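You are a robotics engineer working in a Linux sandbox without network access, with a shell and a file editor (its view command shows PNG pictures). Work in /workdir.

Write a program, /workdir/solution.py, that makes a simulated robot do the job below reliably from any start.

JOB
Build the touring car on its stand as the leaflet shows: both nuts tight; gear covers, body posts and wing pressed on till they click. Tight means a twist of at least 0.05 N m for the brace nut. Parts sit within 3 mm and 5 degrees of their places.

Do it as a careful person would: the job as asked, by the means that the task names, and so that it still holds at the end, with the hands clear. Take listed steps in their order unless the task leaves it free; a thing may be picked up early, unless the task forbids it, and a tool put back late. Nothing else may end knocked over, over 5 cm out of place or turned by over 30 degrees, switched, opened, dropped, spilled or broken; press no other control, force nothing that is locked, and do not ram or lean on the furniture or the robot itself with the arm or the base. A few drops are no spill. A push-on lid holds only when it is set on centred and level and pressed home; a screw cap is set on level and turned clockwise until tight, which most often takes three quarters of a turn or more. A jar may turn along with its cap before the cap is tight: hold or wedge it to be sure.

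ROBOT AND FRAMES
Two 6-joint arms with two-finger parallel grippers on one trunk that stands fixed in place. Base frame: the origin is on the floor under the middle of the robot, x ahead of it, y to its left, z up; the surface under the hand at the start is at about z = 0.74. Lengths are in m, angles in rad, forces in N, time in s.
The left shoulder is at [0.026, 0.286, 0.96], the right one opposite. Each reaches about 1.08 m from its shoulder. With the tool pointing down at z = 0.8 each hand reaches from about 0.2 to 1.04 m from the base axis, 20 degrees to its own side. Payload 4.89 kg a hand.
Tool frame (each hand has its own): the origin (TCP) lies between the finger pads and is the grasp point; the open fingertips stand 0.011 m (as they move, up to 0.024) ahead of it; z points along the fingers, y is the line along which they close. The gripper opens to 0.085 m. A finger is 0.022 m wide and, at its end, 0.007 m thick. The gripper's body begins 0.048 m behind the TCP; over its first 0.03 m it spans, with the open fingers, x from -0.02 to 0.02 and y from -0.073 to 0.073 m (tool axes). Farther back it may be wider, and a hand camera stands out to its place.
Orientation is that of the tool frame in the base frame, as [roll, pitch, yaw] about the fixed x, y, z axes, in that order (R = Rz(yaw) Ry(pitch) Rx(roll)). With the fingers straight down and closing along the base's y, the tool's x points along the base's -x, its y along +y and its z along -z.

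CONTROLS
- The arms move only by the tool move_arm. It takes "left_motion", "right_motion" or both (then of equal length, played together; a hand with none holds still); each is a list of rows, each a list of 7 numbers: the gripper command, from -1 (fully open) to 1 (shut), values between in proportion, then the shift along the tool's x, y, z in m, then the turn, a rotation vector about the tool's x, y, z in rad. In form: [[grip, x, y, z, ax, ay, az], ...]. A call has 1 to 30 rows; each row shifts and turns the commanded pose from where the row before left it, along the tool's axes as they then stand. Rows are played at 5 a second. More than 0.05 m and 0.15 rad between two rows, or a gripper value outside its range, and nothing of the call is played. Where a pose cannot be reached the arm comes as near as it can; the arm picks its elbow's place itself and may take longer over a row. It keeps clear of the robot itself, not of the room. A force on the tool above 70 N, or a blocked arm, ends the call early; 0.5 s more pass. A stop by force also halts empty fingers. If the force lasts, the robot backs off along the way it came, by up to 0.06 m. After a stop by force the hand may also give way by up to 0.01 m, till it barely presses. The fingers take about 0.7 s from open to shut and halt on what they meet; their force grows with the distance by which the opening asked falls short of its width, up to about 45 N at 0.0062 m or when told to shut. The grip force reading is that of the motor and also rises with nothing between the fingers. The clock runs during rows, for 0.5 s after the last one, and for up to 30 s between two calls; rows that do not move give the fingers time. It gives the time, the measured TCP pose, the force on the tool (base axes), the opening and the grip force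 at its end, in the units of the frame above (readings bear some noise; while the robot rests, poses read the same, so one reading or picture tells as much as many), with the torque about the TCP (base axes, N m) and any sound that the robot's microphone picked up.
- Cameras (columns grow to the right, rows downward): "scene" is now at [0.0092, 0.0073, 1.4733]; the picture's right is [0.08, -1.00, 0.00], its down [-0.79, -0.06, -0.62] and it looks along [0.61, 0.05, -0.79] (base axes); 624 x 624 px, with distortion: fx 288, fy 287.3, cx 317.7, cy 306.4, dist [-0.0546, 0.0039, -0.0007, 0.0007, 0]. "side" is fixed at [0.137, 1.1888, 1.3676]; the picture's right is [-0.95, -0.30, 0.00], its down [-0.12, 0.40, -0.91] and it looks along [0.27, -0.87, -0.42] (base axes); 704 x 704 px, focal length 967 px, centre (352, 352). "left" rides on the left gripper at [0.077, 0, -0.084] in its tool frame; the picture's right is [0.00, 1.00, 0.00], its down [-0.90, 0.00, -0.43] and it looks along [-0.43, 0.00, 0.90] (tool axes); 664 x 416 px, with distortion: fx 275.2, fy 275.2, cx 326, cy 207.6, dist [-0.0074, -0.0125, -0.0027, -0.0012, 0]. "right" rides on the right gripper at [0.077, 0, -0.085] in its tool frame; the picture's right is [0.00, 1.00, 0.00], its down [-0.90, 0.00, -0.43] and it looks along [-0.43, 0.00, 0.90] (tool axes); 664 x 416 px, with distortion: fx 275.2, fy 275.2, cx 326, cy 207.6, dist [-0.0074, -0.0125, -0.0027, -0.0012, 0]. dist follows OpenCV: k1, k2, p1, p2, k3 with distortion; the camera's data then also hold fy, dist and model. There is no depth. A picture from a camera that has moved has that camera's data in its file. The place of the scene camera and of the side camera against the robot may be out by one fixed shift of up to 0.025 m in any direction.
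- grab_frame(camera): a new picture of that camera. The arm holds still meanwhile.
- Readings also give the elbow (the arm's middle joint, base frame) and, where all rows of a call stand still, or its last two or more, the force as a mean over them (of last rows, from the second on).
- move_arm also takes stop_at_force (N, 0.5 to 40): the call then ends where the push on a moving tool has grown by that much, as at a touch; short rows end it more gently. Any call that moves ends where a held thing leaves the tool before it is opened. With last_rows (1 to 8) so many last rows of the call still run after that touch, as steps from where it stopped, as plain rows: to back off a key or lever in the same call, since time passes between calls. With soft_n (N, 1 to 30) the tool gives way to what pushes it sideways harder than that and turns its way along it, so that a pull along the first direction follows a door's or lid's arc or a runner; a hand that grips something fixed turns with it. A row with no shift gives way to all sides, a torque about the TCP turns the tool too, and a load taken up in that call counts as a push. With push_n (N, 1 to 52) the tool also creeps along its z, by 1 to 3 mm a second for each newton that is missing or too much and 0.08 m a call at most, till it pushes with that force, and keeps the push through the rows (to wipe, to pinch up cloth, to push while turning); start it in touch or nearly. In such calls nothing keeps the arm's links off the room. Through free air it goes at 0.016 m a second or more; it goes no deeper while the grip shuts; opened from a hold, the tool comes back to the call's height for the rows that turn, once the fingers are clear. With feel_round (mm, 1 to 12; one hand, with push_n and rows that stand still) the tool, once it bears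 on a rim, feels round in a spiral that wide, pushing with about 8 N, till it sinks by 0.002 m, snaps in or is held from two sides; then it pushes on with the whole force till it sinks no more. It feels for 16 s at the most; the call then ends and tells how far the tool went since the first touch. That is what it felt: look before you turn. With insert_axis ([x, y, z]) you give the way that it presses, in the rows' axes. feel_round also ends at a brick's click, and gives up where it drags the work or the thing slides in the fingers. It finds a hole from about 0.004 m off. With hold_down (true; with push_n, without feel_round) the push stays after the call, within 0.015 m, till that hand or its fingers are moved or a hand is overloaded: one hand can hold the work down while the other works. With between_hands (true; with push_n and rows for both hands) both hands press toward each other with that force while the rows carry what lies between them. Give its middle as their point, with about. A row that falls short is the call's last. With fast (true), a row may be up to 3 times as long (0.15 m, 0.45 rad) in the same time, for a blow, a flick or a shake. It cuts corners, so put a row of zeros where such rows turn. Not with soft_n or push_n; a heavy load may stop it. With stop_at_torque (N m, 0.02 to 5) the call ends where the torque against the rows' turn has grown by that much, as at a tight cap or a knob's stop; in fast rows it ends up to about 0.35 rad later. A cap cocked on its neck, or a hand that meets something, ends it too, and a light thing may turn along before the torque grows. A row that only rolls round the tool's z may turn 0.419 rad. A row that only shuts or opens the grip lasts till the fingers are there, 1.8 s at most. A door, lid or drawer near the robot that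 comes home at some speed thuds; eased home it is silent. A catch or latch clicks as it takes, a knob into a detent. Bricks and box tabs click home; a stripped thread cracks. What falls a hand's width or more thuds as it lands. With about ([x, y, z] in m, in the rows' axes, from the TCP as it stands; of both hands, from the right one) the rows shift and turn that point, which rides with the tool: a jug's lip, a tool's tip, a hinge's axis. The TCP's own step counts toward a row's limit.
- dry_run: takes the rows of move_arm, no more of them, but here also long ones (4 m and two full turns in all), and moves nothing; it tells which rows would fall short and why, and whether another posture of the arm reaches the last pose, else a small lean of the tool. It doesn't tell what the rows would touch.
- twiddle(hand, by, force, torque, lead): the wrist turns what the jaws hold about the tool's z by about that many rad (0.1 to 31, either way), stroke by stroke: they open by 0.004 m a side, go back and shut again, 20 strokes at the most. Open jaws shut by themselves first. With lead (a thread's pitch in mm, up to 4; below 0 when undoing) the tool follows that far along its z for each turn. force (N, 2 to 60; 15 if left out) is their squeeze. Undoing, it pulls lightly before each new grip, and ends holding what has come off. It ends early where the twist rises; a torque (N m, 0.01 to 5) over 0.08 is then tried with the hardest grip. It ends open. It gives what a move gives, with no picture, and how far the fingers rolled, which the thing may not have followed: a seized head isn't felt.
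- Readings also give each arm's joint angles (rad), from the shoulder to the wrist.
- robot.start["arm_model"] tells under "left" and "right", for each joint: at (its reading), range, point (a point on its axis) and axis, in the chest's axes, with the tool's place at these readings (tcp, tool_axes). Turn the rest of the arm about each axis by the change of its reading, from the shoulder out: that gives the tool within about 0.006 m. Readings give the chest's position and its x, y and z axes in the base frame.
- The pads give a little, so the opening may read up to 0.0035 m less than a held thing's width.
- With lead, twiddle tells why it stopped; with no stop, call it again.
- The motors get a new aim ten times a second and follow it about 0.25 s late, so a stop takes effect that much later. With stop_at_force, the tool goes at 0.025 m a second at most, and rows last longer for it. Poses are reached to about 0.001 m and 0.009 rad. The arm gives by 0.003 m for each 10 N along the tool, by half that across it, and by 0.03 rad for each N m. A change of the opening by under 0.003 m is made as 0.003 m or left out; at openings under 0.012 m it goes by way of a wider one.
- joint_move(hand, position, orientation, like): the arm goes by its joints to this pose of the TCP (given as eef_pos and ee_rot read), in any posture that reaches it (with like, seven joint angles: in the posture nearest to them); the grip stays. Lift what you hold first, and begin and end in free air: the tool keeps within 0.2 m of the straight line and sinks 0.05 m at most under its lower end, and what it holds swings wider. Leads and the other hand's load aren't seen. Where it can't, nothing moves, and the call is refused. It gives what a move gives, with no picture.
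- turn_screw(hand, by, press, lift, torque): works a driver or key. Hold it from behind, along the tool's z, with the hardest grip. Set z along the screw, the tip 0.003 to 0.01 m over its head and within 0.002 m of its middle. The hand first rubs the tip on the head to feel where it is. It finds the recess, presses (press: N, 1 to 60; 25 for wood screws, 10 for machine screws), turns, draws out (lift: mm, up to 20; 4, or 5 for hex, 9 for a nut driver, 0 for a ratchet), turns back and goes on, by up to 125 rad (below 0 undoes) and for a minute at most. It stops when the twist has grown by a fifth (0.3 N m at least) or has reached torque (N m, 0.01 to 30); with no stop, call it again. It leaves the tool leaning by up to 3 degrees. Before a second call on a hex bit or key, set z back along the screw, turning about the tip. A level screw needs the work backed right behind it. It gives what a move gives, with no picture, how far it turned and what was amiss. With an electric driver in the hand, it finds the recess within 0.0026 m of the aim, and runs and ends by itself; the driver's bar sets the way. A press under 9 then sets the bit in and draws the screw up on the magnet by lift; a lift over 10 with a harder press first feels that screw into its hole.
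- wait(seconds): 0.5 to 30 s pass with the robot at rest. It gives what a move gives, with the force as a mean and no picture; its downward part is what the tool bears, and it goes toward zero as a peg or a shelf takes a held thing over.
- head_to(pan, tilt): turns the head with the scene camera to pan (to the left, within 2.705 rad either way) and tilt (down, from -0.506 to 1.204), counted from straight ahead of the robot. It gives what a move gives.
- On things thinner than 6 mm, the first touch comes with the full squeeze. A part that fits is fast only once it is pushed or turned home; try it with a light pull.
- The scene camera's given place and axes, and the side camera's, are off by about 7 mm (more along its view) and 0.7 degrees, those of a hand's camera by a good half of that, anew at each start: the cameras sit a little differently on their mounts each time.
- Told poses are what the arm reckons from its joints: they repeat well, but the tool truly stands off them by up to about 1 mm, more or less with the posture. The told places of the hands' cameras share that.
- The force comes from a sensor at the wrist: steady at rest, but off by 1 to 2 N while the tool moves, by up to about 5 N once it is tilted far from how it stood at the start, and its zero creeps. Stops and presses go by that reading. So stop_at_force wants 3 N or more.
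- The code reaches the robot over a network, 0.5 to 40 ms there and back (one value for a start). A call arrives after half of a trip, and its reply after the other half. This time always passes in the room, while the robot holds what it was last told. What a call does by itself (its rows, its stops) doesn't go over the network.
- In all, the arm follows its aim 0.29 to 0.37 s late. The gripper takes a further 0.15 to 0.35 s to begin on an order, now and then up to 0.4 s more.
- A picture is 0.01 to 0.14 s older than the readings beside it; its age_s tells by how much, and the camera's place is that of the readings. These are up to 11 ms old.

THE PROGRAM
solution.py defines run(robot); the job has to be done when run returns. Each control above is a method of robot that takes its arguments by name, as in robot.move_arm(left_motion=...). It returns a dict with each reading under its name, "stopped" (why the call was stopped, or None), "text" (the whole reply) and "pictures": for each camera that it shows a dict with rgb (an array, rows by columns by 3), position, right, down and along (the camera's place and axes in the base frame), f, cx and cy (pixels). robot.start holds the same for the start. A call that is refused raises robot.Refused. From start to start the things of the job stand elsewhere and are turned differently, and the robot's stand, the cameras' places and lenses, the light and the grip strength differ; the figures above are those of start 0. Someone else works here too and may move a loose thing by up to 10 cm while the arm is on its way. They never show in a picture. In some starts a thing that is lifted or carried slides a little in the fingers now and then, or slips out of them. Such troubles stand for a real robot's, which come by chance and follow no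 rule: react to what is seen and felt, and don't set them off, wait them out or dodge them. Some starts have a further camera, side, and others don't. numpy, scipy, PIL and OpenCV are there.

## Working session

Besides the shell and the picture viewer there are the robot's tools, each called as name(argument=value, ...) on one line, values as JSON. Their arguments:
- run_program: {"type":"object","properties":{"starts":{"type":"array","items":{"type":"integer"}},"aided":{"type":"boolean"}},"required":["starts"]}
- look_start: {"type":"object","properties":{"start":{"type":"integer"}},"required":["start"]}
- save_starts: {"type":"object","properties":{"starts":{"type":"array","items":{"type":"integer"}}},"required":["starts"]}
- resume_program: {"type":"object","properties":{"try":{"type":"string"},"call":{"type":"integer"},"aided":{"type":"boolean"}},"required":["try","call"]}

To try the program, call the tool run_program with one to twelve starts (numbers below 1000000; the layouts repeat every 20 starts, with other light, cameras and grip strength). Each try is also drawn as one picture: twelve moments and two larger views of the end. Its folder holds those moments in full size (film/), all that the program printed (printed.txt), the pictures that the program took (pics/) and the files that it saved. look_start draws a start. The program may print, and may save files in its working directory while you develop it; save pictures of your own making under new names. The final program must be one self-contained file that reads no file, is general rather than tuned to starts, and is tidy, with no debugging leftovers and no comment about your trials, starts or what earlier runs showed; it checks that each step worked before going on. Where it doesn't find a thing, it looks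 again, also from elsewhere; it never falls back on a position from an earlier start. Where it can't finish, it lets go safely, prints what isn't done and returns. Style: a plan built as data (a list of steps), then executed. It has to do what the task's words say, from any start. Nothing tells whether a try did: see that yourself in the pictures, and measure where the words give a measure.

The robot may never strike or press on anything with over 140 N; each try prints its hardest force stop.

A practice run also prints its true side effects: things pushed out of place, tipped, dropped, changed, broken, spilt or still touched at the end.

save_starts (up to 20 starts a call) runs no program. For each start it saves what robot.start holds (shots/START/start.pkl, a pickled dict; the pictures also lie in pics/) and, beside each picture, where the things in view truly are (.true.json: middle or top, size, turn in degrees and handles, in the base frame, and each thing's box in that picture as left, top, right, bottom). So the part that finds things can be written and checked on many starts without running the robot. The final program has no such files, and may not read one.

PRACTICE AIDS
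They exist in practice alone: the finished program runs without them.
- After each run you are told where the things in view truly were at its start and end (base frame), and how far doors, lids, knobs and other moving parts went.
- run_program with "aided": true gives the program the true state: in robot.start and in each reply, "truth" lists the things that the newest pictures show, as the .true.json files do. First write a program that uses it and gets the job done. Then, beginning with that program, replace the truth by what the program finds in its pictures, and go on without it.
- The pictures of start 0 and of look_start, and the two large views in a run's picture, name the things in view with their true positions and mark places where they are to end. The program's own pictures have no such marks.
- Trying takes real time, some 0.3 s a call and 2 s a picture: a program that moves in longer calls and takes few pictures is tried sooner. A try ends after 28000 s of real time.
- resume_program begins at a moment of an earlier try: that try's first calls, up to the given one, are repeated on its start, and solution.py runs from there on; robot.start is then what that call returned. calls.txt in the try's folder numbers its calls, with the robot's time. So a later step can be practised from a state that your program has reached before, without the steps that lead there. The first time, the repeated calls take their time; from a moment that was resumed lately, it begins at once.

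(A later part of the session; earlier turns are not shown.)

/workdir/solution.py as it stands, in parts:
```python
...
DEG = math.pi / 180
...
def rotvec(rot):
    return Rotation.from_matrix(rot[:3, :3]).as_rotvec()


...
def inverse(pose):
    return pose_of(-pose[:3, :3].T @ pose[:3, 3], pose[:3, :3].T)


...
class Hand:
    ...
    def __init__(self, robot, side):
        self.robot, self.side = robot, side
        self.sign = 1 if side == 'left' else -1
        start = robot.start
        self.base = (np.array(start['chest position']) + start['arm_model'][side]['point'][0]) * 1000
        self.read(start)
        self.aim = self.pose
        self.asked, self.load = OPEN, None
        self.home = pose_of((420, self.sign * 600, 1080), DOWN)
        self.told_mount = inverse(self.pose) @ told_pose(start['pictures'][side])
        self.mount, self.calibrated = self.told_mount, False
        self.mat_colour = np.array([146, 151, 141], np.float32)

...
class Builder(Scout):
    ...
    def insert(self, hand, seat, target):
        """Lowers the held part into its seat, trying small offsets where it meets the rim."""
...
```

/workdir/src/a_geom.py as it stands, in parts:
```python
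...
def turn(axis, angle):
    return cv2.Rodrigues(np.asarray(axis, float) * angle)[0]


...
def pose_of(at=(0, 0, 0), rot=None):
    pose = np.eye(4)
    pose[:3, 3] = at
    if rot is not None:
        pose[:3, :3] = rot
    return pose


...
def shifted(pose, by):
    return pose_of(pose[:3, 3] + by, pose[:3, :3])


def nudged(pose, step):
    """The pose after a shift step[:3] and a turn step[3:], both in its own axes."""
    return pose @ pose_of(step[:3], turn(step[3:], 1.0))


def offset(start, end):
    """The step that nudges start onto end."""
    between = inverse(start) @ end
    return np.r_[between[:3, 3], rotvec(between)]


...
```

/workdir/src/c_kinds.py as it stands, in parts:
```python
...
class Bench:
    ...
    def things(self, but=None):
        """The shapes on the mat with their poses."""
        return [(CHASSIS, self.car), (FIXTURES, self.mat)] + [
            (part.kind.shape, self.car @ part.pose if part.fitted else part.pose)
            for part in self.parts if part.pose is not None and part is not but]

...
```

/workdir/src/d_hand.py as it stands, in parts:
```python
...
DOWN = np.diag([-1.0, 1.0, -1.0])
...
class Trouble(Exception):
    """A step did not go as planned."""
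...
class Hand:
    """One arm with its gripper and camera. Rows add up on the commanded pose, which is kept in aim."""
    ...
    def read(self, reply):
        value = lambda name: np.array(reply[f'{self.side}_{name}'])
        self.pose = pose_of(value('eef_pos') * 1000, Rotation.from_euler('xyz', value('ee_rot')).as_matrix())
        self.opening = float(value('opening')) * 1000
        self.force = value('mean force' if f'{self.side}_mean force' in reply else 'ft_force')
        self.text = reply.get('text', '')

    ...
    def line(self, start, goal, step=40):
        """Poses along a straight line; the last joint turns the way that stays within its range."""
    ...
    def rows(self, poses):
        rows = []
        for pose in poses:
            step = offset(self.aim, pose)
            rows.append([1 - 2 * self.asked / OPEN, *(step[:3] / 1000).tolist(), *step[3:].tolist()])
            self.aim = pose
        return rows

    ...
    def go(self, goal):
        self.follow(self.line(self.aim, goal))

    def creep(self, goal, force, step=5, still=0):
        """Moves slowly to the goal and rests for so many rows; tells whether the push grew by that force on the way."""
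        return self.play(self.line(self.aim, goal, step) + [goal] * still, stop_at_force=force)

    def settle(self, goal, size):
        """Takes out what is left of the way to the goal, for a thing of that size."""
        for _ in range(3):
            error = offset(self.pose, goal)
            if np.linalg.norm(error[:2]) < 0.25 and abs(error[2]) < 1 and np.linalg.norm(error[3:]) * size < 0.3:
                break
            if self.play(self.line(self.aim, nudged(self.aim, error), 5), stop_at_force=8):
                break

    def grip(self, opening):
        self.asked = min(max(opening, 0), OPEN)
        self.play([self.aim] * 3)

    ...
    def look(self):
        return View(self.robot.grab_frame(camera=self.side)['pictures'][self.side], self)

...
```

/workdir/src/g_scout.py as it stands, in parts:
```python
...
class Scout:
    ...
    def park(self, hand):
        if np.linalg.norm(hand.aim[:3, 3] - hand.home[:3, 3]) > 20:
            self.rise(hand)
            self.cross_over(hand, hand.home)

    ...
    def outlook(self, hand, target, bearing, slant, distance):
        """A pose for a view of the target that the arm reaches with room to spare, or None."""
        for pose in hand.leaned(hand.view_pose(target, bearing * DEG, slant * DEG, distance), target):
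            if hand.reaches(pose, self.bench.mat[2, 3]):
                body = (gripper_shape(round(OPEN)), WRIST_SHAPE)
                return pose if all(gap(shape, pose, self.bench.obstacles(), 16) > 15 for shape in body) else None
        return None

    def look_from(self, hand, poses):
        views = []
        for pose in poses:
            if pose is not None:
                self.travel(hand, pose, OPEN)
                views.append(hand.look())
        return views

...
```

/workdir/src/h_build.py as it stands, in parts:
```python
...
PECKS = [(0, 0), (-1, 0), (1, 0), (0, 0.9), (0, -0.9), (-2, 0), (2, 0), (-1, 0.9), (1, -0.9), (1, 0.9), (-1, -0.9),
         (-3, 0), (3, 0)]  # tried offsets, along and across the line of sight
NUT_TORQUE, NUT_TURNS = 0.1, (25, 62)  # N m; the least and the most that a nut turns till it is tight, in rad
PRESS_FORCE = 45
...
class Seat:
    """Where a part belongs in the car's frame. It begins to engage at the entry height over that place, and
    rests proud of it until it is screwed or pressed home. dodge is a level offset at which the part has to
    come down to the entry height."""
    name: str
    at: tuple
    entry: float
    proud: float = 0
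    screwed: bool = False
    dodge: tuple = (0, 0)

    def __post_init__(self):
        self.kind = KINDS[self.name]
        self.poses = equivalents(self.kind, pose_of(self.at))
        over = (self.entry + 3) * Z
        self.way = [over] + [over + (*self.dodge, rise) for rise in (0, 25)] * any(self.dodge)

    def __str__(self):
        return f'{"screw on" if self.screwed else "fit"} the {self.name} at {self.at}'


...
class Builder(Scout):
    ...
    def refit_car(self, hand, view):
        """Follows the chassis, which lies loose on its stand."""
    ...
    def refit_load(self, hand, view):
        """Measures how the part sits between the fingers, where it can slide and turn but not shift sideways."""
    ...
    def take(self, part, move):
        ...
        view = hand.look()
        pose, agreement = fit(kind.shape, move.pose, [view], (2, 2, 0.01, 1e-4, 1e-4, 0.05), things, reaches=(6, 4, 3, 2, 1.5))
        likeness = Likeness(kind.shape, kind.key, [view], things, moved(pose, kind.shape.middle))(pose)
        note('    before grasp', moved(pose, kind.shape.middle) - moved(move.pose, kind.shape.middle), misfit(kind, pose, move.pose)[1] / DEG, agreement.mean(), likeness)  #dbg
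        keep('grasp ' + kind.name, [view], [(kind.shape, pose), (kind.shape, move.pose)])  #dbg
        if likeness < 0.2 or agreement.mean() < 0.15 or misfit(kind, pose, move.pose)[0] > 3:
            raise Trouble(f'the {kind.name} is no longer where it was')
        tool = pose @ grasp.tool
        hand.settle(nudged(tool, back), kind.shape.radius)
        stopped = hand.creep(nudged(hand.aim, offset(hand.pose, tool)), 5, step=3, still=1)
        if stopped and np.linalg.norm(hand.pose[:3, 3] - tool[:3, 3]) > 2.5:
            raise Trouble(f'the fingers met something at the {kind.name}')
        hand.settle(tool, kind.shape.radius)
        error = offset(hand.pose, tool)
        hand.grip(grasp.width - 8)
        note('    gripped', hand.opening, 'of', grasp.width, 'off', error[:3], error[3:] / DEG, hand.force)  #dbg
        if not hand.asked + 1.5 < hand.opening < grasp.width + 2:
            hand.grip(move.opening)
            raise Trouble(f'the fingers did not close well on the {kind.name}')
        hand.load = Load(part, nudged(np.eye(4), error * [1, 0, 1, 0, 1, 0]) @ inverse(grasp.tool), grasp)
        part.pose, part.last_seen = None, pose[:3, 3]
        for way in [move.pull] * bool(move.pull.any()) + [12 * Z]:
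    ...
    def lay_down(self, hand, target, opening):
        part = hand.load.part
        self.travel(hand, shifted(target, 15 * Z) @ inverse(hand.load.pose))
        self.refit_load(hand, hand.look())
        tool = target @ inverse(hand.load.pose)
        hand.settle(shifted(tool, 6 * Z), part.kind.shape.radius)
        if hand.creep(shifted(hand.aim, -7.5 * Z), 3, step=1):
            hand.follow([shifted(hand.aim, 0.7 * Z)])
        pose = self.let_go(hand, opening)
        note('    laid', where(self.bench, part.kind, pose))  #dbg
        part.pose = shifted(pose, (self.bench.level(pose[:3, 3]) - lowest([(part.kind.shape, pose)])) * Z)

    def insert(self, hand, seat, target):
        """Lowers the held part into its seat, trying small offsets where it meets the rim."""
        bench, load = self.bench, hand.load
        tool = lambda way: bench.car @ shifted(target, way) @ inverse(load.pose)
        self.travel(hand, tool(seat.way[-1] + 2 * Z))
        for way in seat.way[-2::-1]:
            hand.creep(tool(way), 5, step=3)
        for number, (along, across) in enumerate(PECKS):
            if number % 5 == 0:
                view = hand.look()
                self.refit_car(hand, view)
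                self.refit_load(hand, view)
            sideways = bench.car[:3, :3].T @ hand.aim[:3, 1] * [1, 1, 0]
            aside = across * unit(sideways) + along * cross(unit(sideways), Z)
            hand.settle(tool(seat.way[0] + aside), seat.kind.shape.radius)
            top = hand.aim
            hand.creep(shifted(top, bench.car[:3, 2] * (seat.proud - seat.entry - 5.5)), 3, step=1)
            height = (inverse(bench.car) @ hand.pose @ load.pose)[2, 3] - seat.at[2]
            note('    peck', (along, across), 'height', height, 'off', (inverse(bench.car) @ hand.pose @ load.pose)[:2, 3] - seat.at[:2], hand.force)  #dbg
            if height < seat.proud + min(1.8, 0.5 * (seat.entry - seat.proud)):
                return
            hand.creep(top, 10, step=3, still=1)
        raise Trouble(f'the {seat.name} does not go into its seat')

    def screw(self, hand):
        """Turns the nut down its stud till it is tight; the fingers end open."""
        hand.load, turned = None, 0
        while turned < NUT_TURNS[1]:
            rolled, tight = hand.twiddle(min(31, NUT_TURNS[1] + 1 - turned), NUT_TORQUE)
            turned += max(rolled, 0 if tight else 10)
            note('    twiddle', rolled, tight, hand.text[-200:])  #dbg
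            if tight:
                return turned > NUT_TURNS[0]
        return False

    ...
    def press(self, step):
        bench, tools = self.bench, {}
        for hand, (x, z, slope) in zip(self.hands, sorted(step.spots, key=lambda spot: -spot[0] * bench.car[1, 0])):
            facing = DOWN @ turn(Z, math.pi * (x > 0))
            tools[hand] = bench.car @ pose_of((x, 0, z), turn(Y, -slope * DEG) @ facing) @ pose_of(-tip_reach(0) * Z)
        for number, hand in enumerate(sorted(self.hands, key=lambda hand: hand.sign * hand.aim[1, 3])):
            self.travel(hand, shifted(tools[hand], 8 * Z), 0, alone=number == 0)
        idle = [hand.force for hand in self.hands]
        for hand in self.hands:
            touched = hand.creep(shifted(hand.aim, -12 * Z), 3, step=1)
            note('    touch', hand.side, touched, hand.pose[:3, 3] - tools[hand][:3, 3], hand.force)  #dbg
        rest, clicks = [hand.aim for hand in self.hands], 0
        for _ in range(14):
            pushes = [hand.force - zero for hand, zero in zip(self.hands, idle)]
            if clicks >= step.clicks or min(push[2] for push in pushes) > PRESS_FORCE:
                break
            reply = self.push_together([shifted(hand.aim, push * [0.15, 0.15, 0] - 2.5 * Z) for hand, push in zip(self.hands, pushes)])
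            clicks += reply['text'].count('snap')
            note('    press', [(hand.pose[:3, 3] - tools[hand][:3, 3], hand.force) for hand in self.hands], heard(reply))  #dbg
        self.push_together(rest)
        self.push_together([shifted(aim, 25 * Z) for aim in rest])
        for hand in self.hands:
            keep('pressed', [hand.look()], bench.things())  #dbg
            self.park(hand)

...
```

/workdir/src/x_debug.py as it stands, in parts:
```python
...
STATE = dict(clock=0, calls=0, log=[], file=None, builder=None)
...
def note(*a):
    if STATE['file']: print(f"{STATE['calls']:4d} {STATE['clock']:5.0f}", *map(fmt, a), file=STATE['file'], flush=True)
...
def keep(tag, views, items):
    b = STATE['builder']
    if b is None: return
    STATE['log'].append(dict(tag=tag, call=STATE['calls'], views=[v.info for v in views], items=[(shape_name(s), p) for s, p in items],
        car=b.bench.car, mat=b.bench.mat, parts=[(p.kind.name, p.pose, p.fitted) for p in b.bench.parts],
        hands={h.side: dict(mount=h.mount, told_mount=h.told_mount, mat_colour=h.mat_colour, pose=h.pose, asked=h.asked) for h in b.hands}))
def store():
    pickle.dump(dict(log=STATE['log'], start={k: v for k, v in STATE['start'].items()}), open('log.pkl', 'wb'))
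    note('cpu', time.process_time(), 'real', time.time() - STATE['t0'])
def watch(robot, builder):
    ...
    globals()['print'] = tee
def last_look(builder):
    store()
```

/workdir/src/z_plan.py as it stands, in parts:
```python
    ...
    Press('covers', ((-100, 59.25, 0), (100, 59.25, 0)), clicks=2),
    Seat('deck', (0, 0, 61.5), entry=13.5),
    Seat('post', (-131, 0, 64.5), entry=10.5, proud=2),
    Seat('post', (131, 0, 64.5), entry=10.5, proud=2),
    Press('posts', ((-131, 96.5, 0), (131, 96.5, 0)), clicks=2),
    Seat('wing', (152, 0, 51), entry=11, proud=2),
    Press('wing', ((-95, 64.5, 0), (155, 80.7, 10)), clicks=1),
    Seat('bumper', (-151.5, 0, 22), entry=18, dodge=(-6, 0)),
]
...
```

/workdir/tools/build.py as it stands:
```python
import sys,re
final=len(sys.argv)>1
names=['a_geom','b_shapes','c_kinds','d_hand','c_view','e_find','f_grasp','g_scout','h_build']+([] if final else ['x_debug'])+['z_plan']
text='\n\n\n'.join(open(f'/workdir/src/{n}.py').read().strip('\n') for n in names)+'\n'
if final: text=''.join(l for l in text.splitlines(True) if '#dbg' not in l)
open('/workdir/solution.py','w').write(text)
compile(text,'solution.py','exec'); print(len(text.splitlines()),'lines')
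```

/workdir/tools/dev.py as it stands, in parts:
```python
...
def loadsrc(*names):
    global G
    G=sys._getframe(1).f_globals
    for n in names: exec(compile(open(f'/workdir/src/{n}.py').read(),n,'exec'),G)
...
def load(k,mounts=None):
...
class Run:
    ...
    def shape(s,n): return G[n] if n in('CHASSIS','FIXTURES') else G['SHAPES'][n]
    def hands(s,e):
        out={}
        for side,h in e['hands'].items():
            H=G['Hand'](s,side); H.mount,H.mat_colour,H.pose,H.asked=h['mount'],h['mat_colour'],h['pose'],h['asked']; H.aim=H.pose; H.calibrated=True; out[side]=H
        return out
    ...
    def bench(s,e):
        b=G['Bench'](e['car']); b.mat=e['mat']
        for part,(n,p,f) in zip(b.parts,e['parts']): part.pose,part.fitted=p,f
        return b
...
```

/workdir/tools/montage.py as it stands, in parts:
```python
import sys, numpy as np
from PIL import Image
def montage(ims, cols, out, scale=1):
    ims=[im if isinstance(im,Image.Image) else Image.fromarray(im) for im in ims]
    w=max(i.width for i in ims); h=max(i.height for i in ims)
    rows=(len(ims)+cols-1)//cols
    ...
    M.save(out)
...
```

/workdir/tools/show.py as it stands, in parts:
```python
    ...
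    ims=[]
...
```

View /workdir/tmp/a.png

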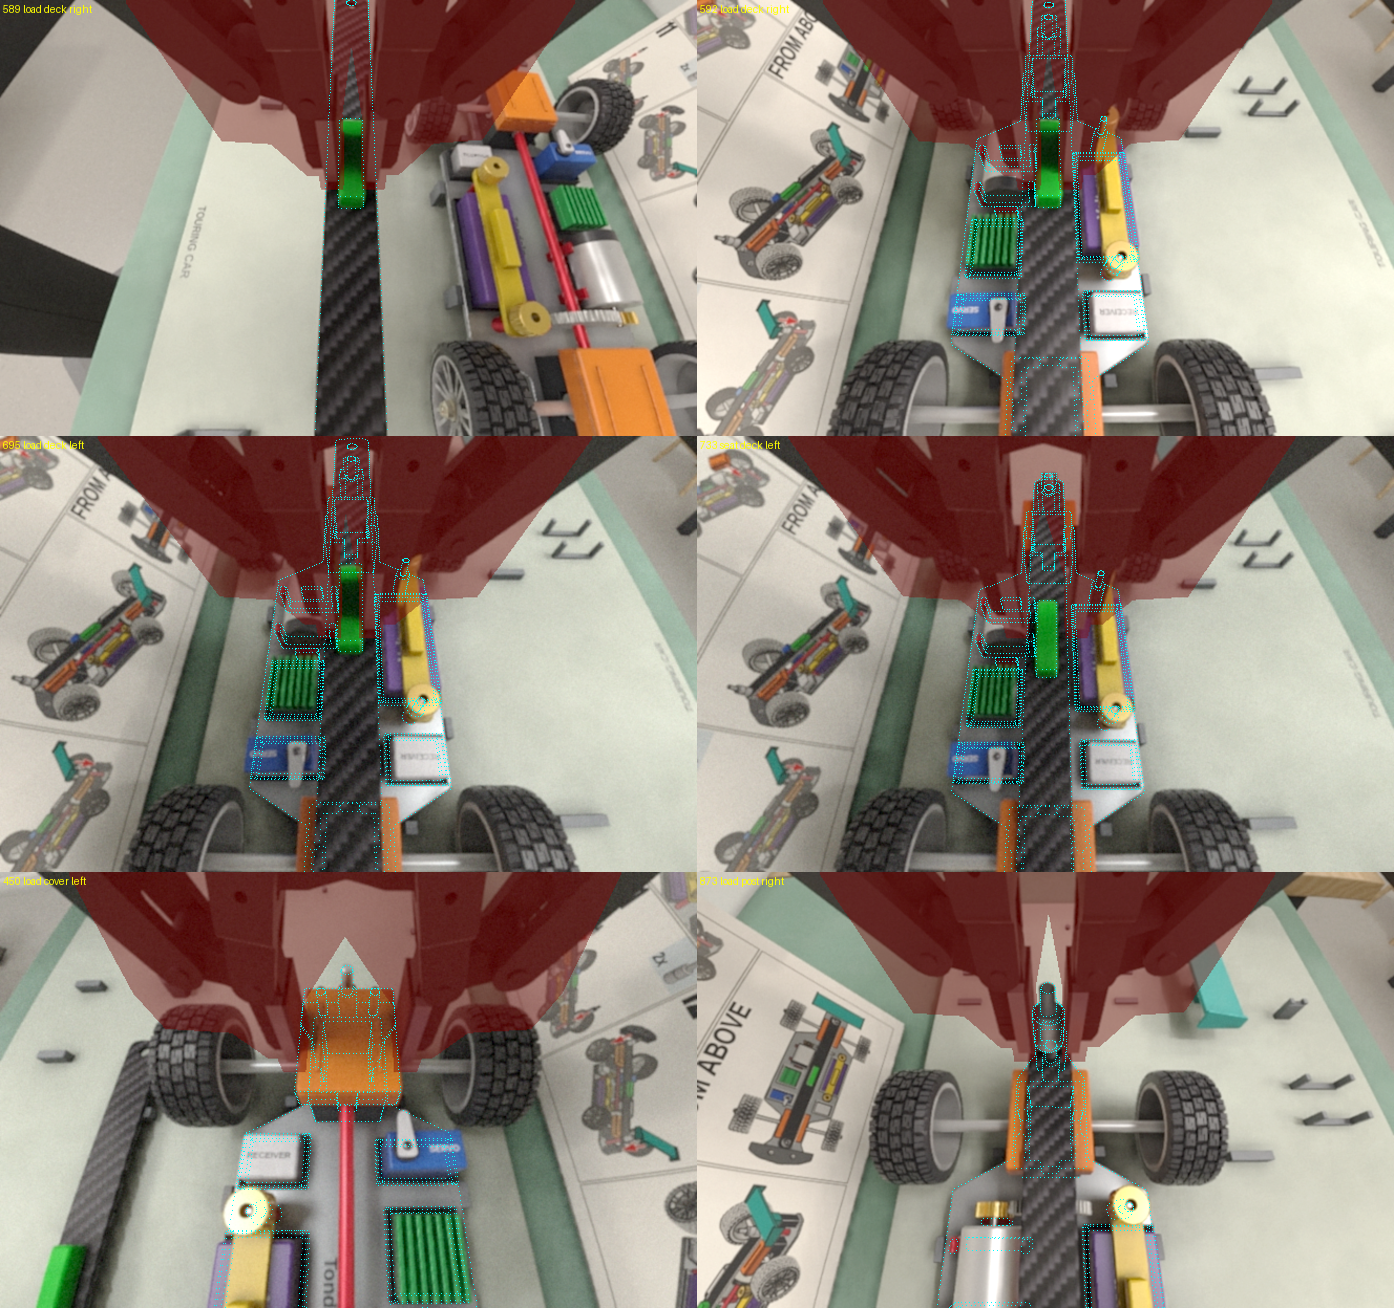

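```bash
cd /workdir; cp solution.py old/sol_v1.py; cat > tmp/x_motion.py <<'E'
def run(robot):
    import pickle
    h = Hand(robot, 'left'); r = Hand(robot, 'right'); r.go(r.home); rng = np.random.default_rng(0); log = []
    def step(tag, poses, **k):
        reply = robot.move_arm(left_motion=h.rows(poses), **k); h.read(reply)
        log.append((tag, h.aim, h.pose, reply['left_joint angles'], reply['clock'], h.force))
    for base in (pose_of((650, 80, 960), DOWN), pose_of((800, -50, 960), DOWN @ turn(Z, 1.5))):
        step('go', h.line(h.aim, base)); step('still', [h.aim] * 2); step('still', [h.aim] * 4)
        for n in range(8): step('z', [shifted(h.aim, -1 * Z)])
        for n in range(6): step('x', [shifted(h.aim, 0.4 * X)])
        for n in range(6): step('-x', [shifted(h.aim, -0.4 * X)])
        for n in range(6): step('y', [shifted(h.aim, 0.4 * Y)])
        for n in range(6): step('-y', [shifted(h.aim, -0.4 * Y)])
        for n in range(5): step('rz', [nudged(h.aim, np.r_[0, 0, 0, 0, 0, 0.003])])
        for n in range(5): step('-rz', [nudged(h.aim, np.r_[0, 0, 0, 0, 0, -0.003])])
        for n in range(3):
            step('down', h.line(h.aim, shifted(h.aim, -8 * Z), 1), stop_at_force=3)
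            step('up', h.line(h.aim, shifted(h.aim, 8 * Z), 3), stop_at_force=10)
    pickle.dump((log, robot.start['arm_model']), open('log.pkl', 'wb'))
E
cat src/a_geom.py src/b_shapes.py src/c_kinds.py src/d_hand.py src/c_view.py tmp/x_motion.py | grep -v '#dbg' > solution.py
```

```text
(no output)
```

run_program(starts=[4])

```text
start 4: the program ran to its end; ended at 104 s after 103 calls; force stops 0; side effects: none; picture: runs/014_start4/film.png
truly, at the start (base frame, m): drive battery middle [0.43, 0.264, 0.757], turned 96.0 degrees; battery brace middle [0.435, 0.157, 0.762], turned -90.0 degrees; receiver middle [0.59, -0.16, 0.756], turned 175.0 degrees; steering servo middle [0.547, -0.133, 0.764], turned -38.0 degrees; speed control middle [0.428, -0.037, 0.758], turned 6.0 degrees; drive motor middle [0.434, -0.141, 0.765], turned -90.0 degrees; wheel axle middle [0.632, 0.233, 0.778], turned -90.0 degrees; wheel axle middle [0.632, -0.251, 0.778], turned -90.0 degrees; drive shaft middle [0.434, -0.276, 0.769], turned -90.0 degrees; top deck middle [0.502, -0.008, 0.762], turned -90.0 degrees; foam bumper middle [0.499, 0.224, 0.756], turned 0.0 degrees; brace nut middle [0.504, 0.32, 0.754], turned 123.0 degrees; brace nut middle [0.511, -0.322, 0.754], turned 110.0 degrees; gear cover middle [0.682, 0.314, 0.755], turned -90.0 degrees; gear cover middle [0.689, -0.37, 0.755], turned -102.0 degrees; body post middle [0.588, 0.334, 0.754], turned -176.0 degrees
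truly, at the end (base frame, m): drive battery middle [0.43, 0.264, 0.757], turned 96.0 degrees; battery brace middle [0.435, 0.157, 0.762], turned -90.0 degrees; receiver middle [0.59, -0.16, 0.756], turned 175.0 degrees; steering servo middle [0.547, -0.133, 0.764], turned -38.0 degrees; speed control middle [0.428, -0.037, 0.758], turned 6.0 degrees; drive motor middle [0.434, -0.141, 0.765], turned -90.0 degrees; wheel axle middle [0.632, 0.233, 0.778], turned -90.0 degrees; wheel axle middle [0.632, -0.251, 0.778], turned -90.0 degrees; drive shaft middle [0.434, -0.276, 0.769], turned -90.0 degrees; top deck middle [0.502, -0.008, 0.762], turned -90.0 degrees; foam bumper middle [0.499, 0.224, 0.756], turned 0.0 degrees; brace nut middle [0.504, 0.32, 0.754], turned 123.0 degrees; brace nut middle [0.511, -0.322, 0.754], turned 110.0 degrees; gear cover middle [0.682, 0.314, 0.755], turned -90.0 degrees; gear cover middle [0.689, -0.37, 0.755], turned -102.0 degrees; body post middle [0.588, 0.334, 0.754], turned -176.0 degrees
```

```bash
cd /workdir; cp old/sol_v1.py solution.py; cat > tmp/t16.py <<'E'
import sys; sys.path.insert(0,'/workdir/tools')
from dev import *
loadsrc('a_geom')
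log,am=pickle.load(open('runs/014_start4/log.pkl','rb')); prev=None
for tag,aim,pose,q,clock,f in log[:51]+log[51:][-6:]:
    q=np.array(q); dq=(q-prev)*1000 if prev is not None else q*0; prev=q
    print(f'{tag:5s} {clock:5.1f}',(pose[:3,3]-aim[:3,3]).round(1),(rotvec(pose@inverse(aim))/DEG).round(2),dq.round(1)[[0,1,3,4,5,6]])
E
python tmp/t16.py | tr -s ' '
```

```text
go 3.5 [ 0.5 -0.4 -0.4] [0.21 0.06 0.03] [0. 0. 0. 0. 0. 0.]
still 4.6 [ 0.4 0. -0.3] [-0.03 -0. 0.03] [-1. -1. 3. 3. -2. 0.]
still 6.0 [ 0.4 -0.1 -0.4] [-0.03 -0. 0.03] [0. 0. 0. 0. 0. 0.]
z 6.8 [ 0.3 -0.3 -0.3] [-0.03 -0. 0.03] [0. 0. 2. 4. 0. 0.]
z 7.7 [ 0.3 -0.2 -0.4] [-0.03 -0. 0.03] [0. 1. 2. 1. 0. 0.]
z 8.5 [ 0.4 -0.2 -0.4] [-0.03 -0. 0.03] [0. 0. 2. 2. 0. 0.]
z 9.4 [ 0.2 -0.1 -0.6] [-0.03 -0. 0.03] [0. 2. 1. 4. 0. 0.]
z 10.2 [ 0.1 -0.2 -0.3] [-0.03 -0. 0.03] [0. 0. 2. 1. 0. 0.]
z 11.1 [-0.1 -0.1 -0.4] [-0.03 -0. 0.03] [0. 2. 0. 2. 0. 0.]
z 11.9 [ 0.3 -0.3 -0.7] [-0.03 -0. 0.03] [0. 0. 2. 4. 0. 0.]
z 12.7 [ 0.1 -0.2 -0.4] [-0.03 -0. 0.03] [0. 2. 2. 1. 0. 0.]
x 13.6 [-0.3 -0.2 -0.1] [-0.03 -0. 0.03] [0. 0. 0. 0. 0. 0.]
x 14.4 [ 0.3 -0.4 -0.1] [-0.03 -0. 0.03] [ 0. 1. -4. -1. 0. 0.]
x 15.3 [-0.2 -0.4 0. ] [-0.03 -0. 0.03] [0. 0. 0. 0. 0. 0.]
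x 16.1 [ 0.5 -0.4 0. ] [-0.03 -0. 0.03] [ 0. 2. -3. -2. 0. 0.]
x 16.9 [ 0.1 -0.4 0. ] [-0.03 -0. 0.03] [0. 0. 0. 0. 0. 0.]
x 17.8 [-0.3 -0.4 0. ] [-0.03 -0. 0.03] [0. 0. 0. 0. 0. 0.]
-x 18.6 [ 0.1 -0.4 0. ] [-0.03 -0. 0.03] [0. 0. 0. 0. 0. 0.]
-x 19.5 [ 0.5 -0.4 0. ] [-0.03 -0. 0.03] [0. 0. 0. 0. 0. 0.]
-x 20.3 [-0.1 -0.5 0.1] [-0.03 -0. 0.03] [ 0. -2. 3. 2. 0. 0.]
-x 21.2 [ 0.3 -0.5 0. ] [-0.03 -0. 0.03] [0. 0. 0. 0. 0. 0.]
-x 22.0 [ 0.7 -0.5 0. ] [-0.03 -0. 0.03] [0. 0. 0. 0. 0. 0.]
-x 22.9 [ 0.2 -0.4 0. ] [-0.03 -0. 0.03] [ 0. -3. 4. 1. 0. 0.]
y 23.7 [ 0.2 -0.8 -0.1] [-0.03 -0. 0.03] [0. 2. 0. 0. 0. 0.]
y 24.5 [ 0.5 -0.3 0.1] [-0.03 -0. 0.03] [ 0. -2. 1. 0. 0. -1.]
y 25.4 [ 0.4 -0.7 0.1] [-0.03 -0. 0.03] [0. 0. 0. 0. 0. 0.]
y 26.2 [ 0.3 -0. 0. ] [-0.03 -0. 0.03] [-2. -2. 2. 0. 0. -2.]
y 27.1 [ 0.3 -0.4 0. ] [-0.03 -0. 0.03] [ 0. 0. -2. 0. 0. 0.]
y 27.9 [ 0.3 -0.8 0. ] [-0.03 -0. 0.03] [0. 2. 0. 0. 0. 0.]
-y 28.7 [ 0.3 -0.4 0. ] [-0.03 -0. 0.03] [ 0. -2. 0. 0. 0. 0.]
-y 29.6 [ 0.3 -0. 0. ] [-0.03 -0. 0.03] [0. 2. 0. 0. 0. 0.]
-y 30.4 [ 0.3 -0.7 0. ] [-0.03 -0. 0.03] [2. 0. 0. 0. 0. 2.]
-y 31.3 [ 0.3 -0.3 0. ] [-0.03 -0. 0.03] [0. 0. 0. 0. 0. 0.]
-y 32.1 [0.3 0.1 0. ] [-0.03 -0. 0.03] [0. 0. 0. 0. 0. 0.]
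-y 33.0 [ 0.2 -0.5 0. ] [-0.03 -0. 0.03] [ 1. 2. -1. -1. 0. 1.]
rz 33.8 [ 0.2 -0.4 0. ] [-0.03 0. 0.21] [0. 0. 0. 1. 0. 0.]
rz 34.6 [ 0.2 -0.4 0. ] [ 0.02 -0. -0.15] [ 0. -2. 0. 0. 0. -8.]
rz 35.5 [ 0.2 -0.4 0. ] [ 0.02 -0. 0.02] [0. 0. 0. 0. 0. 0.]
rz 36.3 [ 0.2 -0.4 0. ] [ 0.02 -0. 0.2 ] [0. 0. 0. 0. 0. 0.]
rz 37.2 [ 0.2 -0.5 0. ] [ 0.02 -0. -0.15] [ 0. 0. 0. 0. 0. -9.]
-rz 38.0 [ 0.2 -0.5 0. ] [-0.02 0. 0.31] [0. 0. 0. 0. 0. 9.]
-rz 38.9 [ 0.2 -0.5 0. ] [-0.02 0. 0.02] [0. 0. 0. 0. 0. 0.]
-rz 39.7 [ 0.2 -0.5 0. ] [-0.02 0. -0.15] [0. 0. 0. 0. 0. 0.]
-rz 40.5 [ 0.2 -0.5 0. ] [ 0.03 -0. 0.14] [0. 0. 0. 0. 0. 8.]
-rz 41.4 [ 0.2 -0.5 0. ] [ 0.03 -0. -0.03] [0. 0. 0. 0. 0. 0.]
down 43.6 [ 0. -0.5 -0.5] [ 0.03 -0. -0.03] [ 0. 9. 12. 18. 0. 0.]
up 44.9 [-0.1 -0.6 0.3] [ 0.03 -0. -0.03] [ 0. -9. -12. -18. 0. 0.]
down 47.1 [ 0. -0.4 0.1] [ 0.03 -0. -0.03] [ 0. 7. 10. 16. 0. 0.]
up 48.4 [ 0.2 -0.7 -0.4] [ 0.03 -0. -0.03] [ 0. -5. -10. -16. 0. 0.]
down 50.6 [ 0.1 -0.6 0.2] [ 0.03 -0. -0.03] [ 0. 7. 10. 18. 0. 0.]
up 51.9 [ 0. -0.7 0.1] [ 0.03 -0. -0.03] [ 0. -9. -10. -18. 0. 0.]
down 95.6 [0.8 0.1 0.1] [ 0. -0.03 -0.03] [ 86. 590. -1025. -436. 0. -1415.]
up 96.9 [ 0.3 -0.1 -0.4] [ 0. -0.03 -0.03] [ 0. 2. -23. -21. 0. 2.]
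down 99.1 [ 0.5 -0.1 -0.1] [ 0. -0.03 -0.03] [ 0. -2. 25. 23. 0. 0.]
up 100.4 [ 0.3 -0.2 -0.5] [ 0. -0.03 -0.03] [ 0. 3. -26. -23. 0. 0.]
down 102.6 [ 0.3 -0.3 -0.4] [ 0. -0.03 -0.03] [ 0. -3. 26. 23. 0. 0.]
up 103.9 [ 0.5 -0.4 0. ] [ 0. -0.03 -0.03] [ 0. 3. -30. -25. 0. 0.]
```

```bash
cd /workdir; python - <<'E'
p='/workdir/src/d_hand.py'; s=open(p).read()
a=s.index('    def settle('); b=s.index('    def grip(')
s=s[:a]+'''    def corrected(self, goal):
        """The aim that brings the tool nearest to the goal; the arm goes in steps of 1 mm and half a degree."""
        shift, spin = goal[:3, 3] - self.pose[:3, 3], rotvec(goal @ inverse(self.pose)) / (0.5 * DEG)
        return pose_of(self.aim[:3, 3] + np.rint(shift), turn(np.rint(spin), 0.5 * DEG) @ self.aim[:3, :3])

    def settle(self, goal):
        if np.abs(offset(self.aim, aim := self.corrected(goal))).max() > 1e-6:
            self.creep(aim, 8)

    def feel(self, reach, push):
        """Feels round for the hole while pushing down, then stops pushing."""
        reply = self.robot.move_arm(**{f'{self.side}_motion': self.rows([self.aim] * 5)}, feel_round=reach, push_n=push,
                                    insert_axis=(-self.aim[2, :3]).tolist())
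        before = self.pose  #dbg
        self.read(reply)
        note('    feel', reach, push, self.pose[:3, 3] - before[:3, 3], self.force, reply['stopped'], self.text.split('head pan')[-1].split('\\n')[1:])  #dbg
        self.aim = self.pose

'''+s[b:]
open(p,'w').write(s)
p='/workdir/src/h_build.py'; s=open(p).read()
s=s.replace('''        hand.settle(nudged(tool, back), kind.shape.radius)
        stopped = hand.creep(nudged(hand.aim, offset(hand.pose, tool)), 5, step=3, still=1)
''','''        hand.settle(nudged(tool, back))
        stopped = hand.creep(hand.corrected(tool), 5, step=4)
''').replace("        hand.settle(tool, kind.shape.radius)\n","        hand.settle(tool)\n").replace("shifted(tool, 6 * Z), part.kind.shape.radius)","shifted(tool, 6 * Z))")
a=s.index('        for number, (along, across) in enumerate(PECKS)'); b=s.index("        raise Trouble(f'the {seat.name} does not go")
s=s[:a]+'''        height = lambda: (inverse(bench.car) @ hand.pose @ load.pose)[2, 3] - seat.at[2] - seat.proud
        for reach in SEARCH_WIDTHS:
            view = hand.look()
            self.refit_car(hand, view)
            self.refit_load(hand, view)
            hand.settle(tool(seat.way[0]))
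            top = hand.aim
            hand.creep(shifted(hand.corrected(tool(seat.proud * Z)), -3 * Z), 3, step=1.5)
            first = height()
            note('    down', first, 'off', offset(tool(np.zeros(3)), hand.pose)[3:] / DEG, (inverse(bench.car) @ hand.pose @ load.pose)[:2, 3] - seat.at[:2], hand.force)  #dbg
            if first > 0.8:
                hand.feel(reach, seat.push)
                note('    felt', height(), 'off', offset(tool(np.zeros(3)), hand.pose)[3:] / DEG, (inverse(bench.car) @ hand.pose @ load.pose)[:2, 3] - seat.at[:2])  #dbg
            if height() < min(2.2, 0.5 * (seat.entry - seat.proud) + 0.5):
                return
            hand.creep(shifted(hand.aim, (top[2, 3] - hand.aim[2, 3] + 1) * Z), 10, step=3, still=1)
'''+s[b:]
a=s.index('PECKS = '); b=s.index('NUT_TORQUE')
s=s[:a]+'SEARCH_WIDTHS = (3, 4, 5)\n'+s[b:]
s=s.replace("    proud: float = 0\n","    proud: float = 0\n    push: float = 8\n")
s=s.replace("note('    twiddle', rolled, tight, hand.text[-200:])","note('    twiddle', rolled, tight, hand.text.split('strokes')[-1].split())")
s=s.replace("hand.creep(shifted(hand.aim, -12 * Z), 3, step=1)","hand.creep(shifted(hand.aim, -12 * Z), 3, step=1.5)")
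open(p,'w').write(s)
p='/workdir/src/z_plan.py'; s=open(p).read()
s=s.replace("entry=13.5)","entry=13, push=4)").replace("entry=10.5, proud=2)","entry=10, proud=2, push=5)").replace("entry=11, proud=2)","entry=11, proud=2, push=5)").replace("entry=18, dodge","entry=18, push=5, dodge")
open(p,'w').write(s)
p='/workdir/src/x_debug.py'; s=open(p).read()
s=s.replace('''def last_look(builder):
    store()''','''def last_look(builder):
    try:
        c = builder.bench.car[:3, 3] + 50 * Z; h = builder.hands[0]
        keep('end', builder.look_from(h, [builder.outlook(h, c, b, s, 250) for b, s in ((0, 45), (0, 0), (-60, 45))]), builder.bench.things())
        builder.park(h)
    finally:
        store()''')
s=s.replace("    STATE['log'].append(","    if len(STATE['log']) % 10 == 9: store(False)\n    STATE['log'].append(").replace("def store():","def store(say=True):").replace("    note('cpu'","    if say: note('cpu'")
open(p,'w').write(s)
E
python tools/build.py
```

```text
1919 lines
```

```bash
cd /workdir; cp solution.py tmp/full.py; cat >> solution.py <<'E'


def run(robot):
    h = Hand(robot, 'left'); h.asked = 22
    STATE['file'] = open('notes.txt', 'w')
    h.feel(3, 8); print(h.text)
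E
sed -i "s/self.told_mount = inverse(self.pose) @ told_pose(start\['pictures'\]\[side\])/self.told_mount = np.eye(4)/; s/self.base = (np.array(start.*/self.base = np.array([26, 286, 960.])/" solution.py
```

```text
(no output)
```

resume_program(try="013_start4", call=78)

```text
start 4: the program ran to its end; ended at 183 s after 1 calls; force stops 0; side effects: tourer battery is still touched; picture: runs/015_start4/film.png
truly, at the start (base frame, m): drive battery middle [0.43, 0.264, 0.757], turned 96.0 degrees; battery brace middle [0.435, 0.157, 0.762], turned -90.0 degrees; receiver middle [0.59, -0.16, 0.756], turned 175.0 degrees; steering servo middle [0.547, -0.133, 0.764], turned -38.0 degrees; speed control middle [0.428, -0.037, 0.758], turned 6.0 degrees; drive motor middle [0.434, -0.141, 0.765], turned -90.0 degrees; wheel axle middle [0.632, 0.233, 0.778], turned -90.0 degrees; wheel axle middle [0.632, -0.251, 0.778], turned -90.0 degrees; drive shaft middle [0.434, -0.276, 0.769], turned -90.0 degrees; top deck middle [0.502, -0.008, 0.762], turned -90.0 degrees; foam bumper middle [0.499, 0.224, 0.756], turned 0.0 degrees; brace nut middle [0.504, 0.32, 0.754], turned 123.0 degrees; brace nut middle [0.511, -0.322, 0.754], turned 110.0 degrees; gear cover middle [0.682, 0.314, 0.755], turned -90.0 degrees; gear cover middle [0.689, -0.37, 0.755], turned -102.0 degrees; body post middle [0.588, 0.334, 0.754], turned -176.0 degrees
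truly, at the end (base frame, m): drive battery middle [0.596, -0.022, 0.78], turned -91.0 degrees; battery brace middle [0.435, 0.157, 0.762], turned -90.0 degrees; receiver middle [0.59, -0.16, 0.756], turned 175.0 degrees; steering servo middle [0.547, -0.133, 0.764], turned -38.0 degrees; speed control middle [0.428, -0.037, 0.758], turned 6.0 degrees; drive motor middle [0.434, -0.141, 0.765], turned -90.0 degrees; wheel axle middle [0.632, 0.233, 0.778], turned -90.0 degrees; wheel axle middle [0.632, -0.251, 0.778], turned -90.0 degrees; drive shaft middle [0.434, -0.276, 0.769], turned -90.0 degrees; top deck middle [0.502, -0.008, 0.762], turned -90.0 degrees; foam bumper middle [0.499, 0.224, 0.756], turned 0.0 degrees; brace nut middle [0.504, 0.32, 0.754], turned 123.0 degrees; brace nut middle [0.511, -0.322, 0.754], turned 110.0 degrees; gear cover middle [0.682, 0.314, 0.755], turned -90.0 degrees; gear cover middle [0.689, -0.37, 0.755], turned -102.0 degrees; body post middle [0.587, 0.334, 0.754], turned -176.0 degrees
clock: 183.4
left_eef_pos: [0.5963, -0.0222, 0.8036]
left_ee_rot: [3.135, -0.005, 1.557]
left_ft_force: [0.1, -0.3, 0.3]
left_mean force: [-1.22, -0.29, 6.67]
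left_wrist_torque: [0.02, -0.03, 0.05]
left_opening: 0.03
left_grip_force: 39.2
left_joint angles: [0.499, 0.696, 0.0, 1.538, 2.238, 1.58, -1.086]
left_elbow: [0.2959, 0.2841, 1.286]
right_eef_pos: [0.4188, -0.6004, 1.0798]
right_ee_rot: [3.138, -0.004, 3.14]
right_ft_force: [0.6, -0.3, -0.1]
right_mean force: [0.72, 0.32, 0.13]
right_wrist_torque: [0.02, 0.1, 0.01]
right_opening: 0.0853
right_grip_force: 0.1
right_joint angles: [-0.806, -0.258, 0.0, 1.953, 1.689, 1.571, -0.803]
right_elbow: [-0.0099, -0.3371, 1.3709]
left joints allow a turn about the tool's z of: [1.92, -4.014]
the left tool went since the first touch: [-0.0014, -0.0001, 0.0001]
chest position: [-0.0, -0.0001, 0.9601]
chest axes: [[1.0, -0.0001, 0.0], [0.0001, 1.0, 0.0], [0.0, 0.0, 1.0]]
head pan, tilt: [-0.122, 0.738]
stopped in row 5 (left hand): it sank and bears again, or is held from two sides; the commanded pose is now the measured one
```

```bash
cd /workdir; python - <<'E'
p='/workdir/src/d_hand.py'; s=open(p).read()
s=s.replace("""reply['stopped'], self.text.split('head pan')[-1].split('\\n')[1:])""","""str(reply['stopped']).split('hand): ')[-1][:60], [l.split(':')[-1] for l in self.text.split('\\n') if 'first touch' in l or 'heard' in l])""")
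open(p,'w').write(s)
E
python tools/build.py; free -m; (nohup sh -c 'for i in $(seq 1 240); do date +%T; free -m | sed -n 2p; uptime; sleep 30; done' > tmp/mon.txt 2>&1 &)
```

```text
1919 lines
               total        used        free      shared  buff/cache   available
Mem:            3984         333        3706          13         138        3651
Swap:              0           0           0
```

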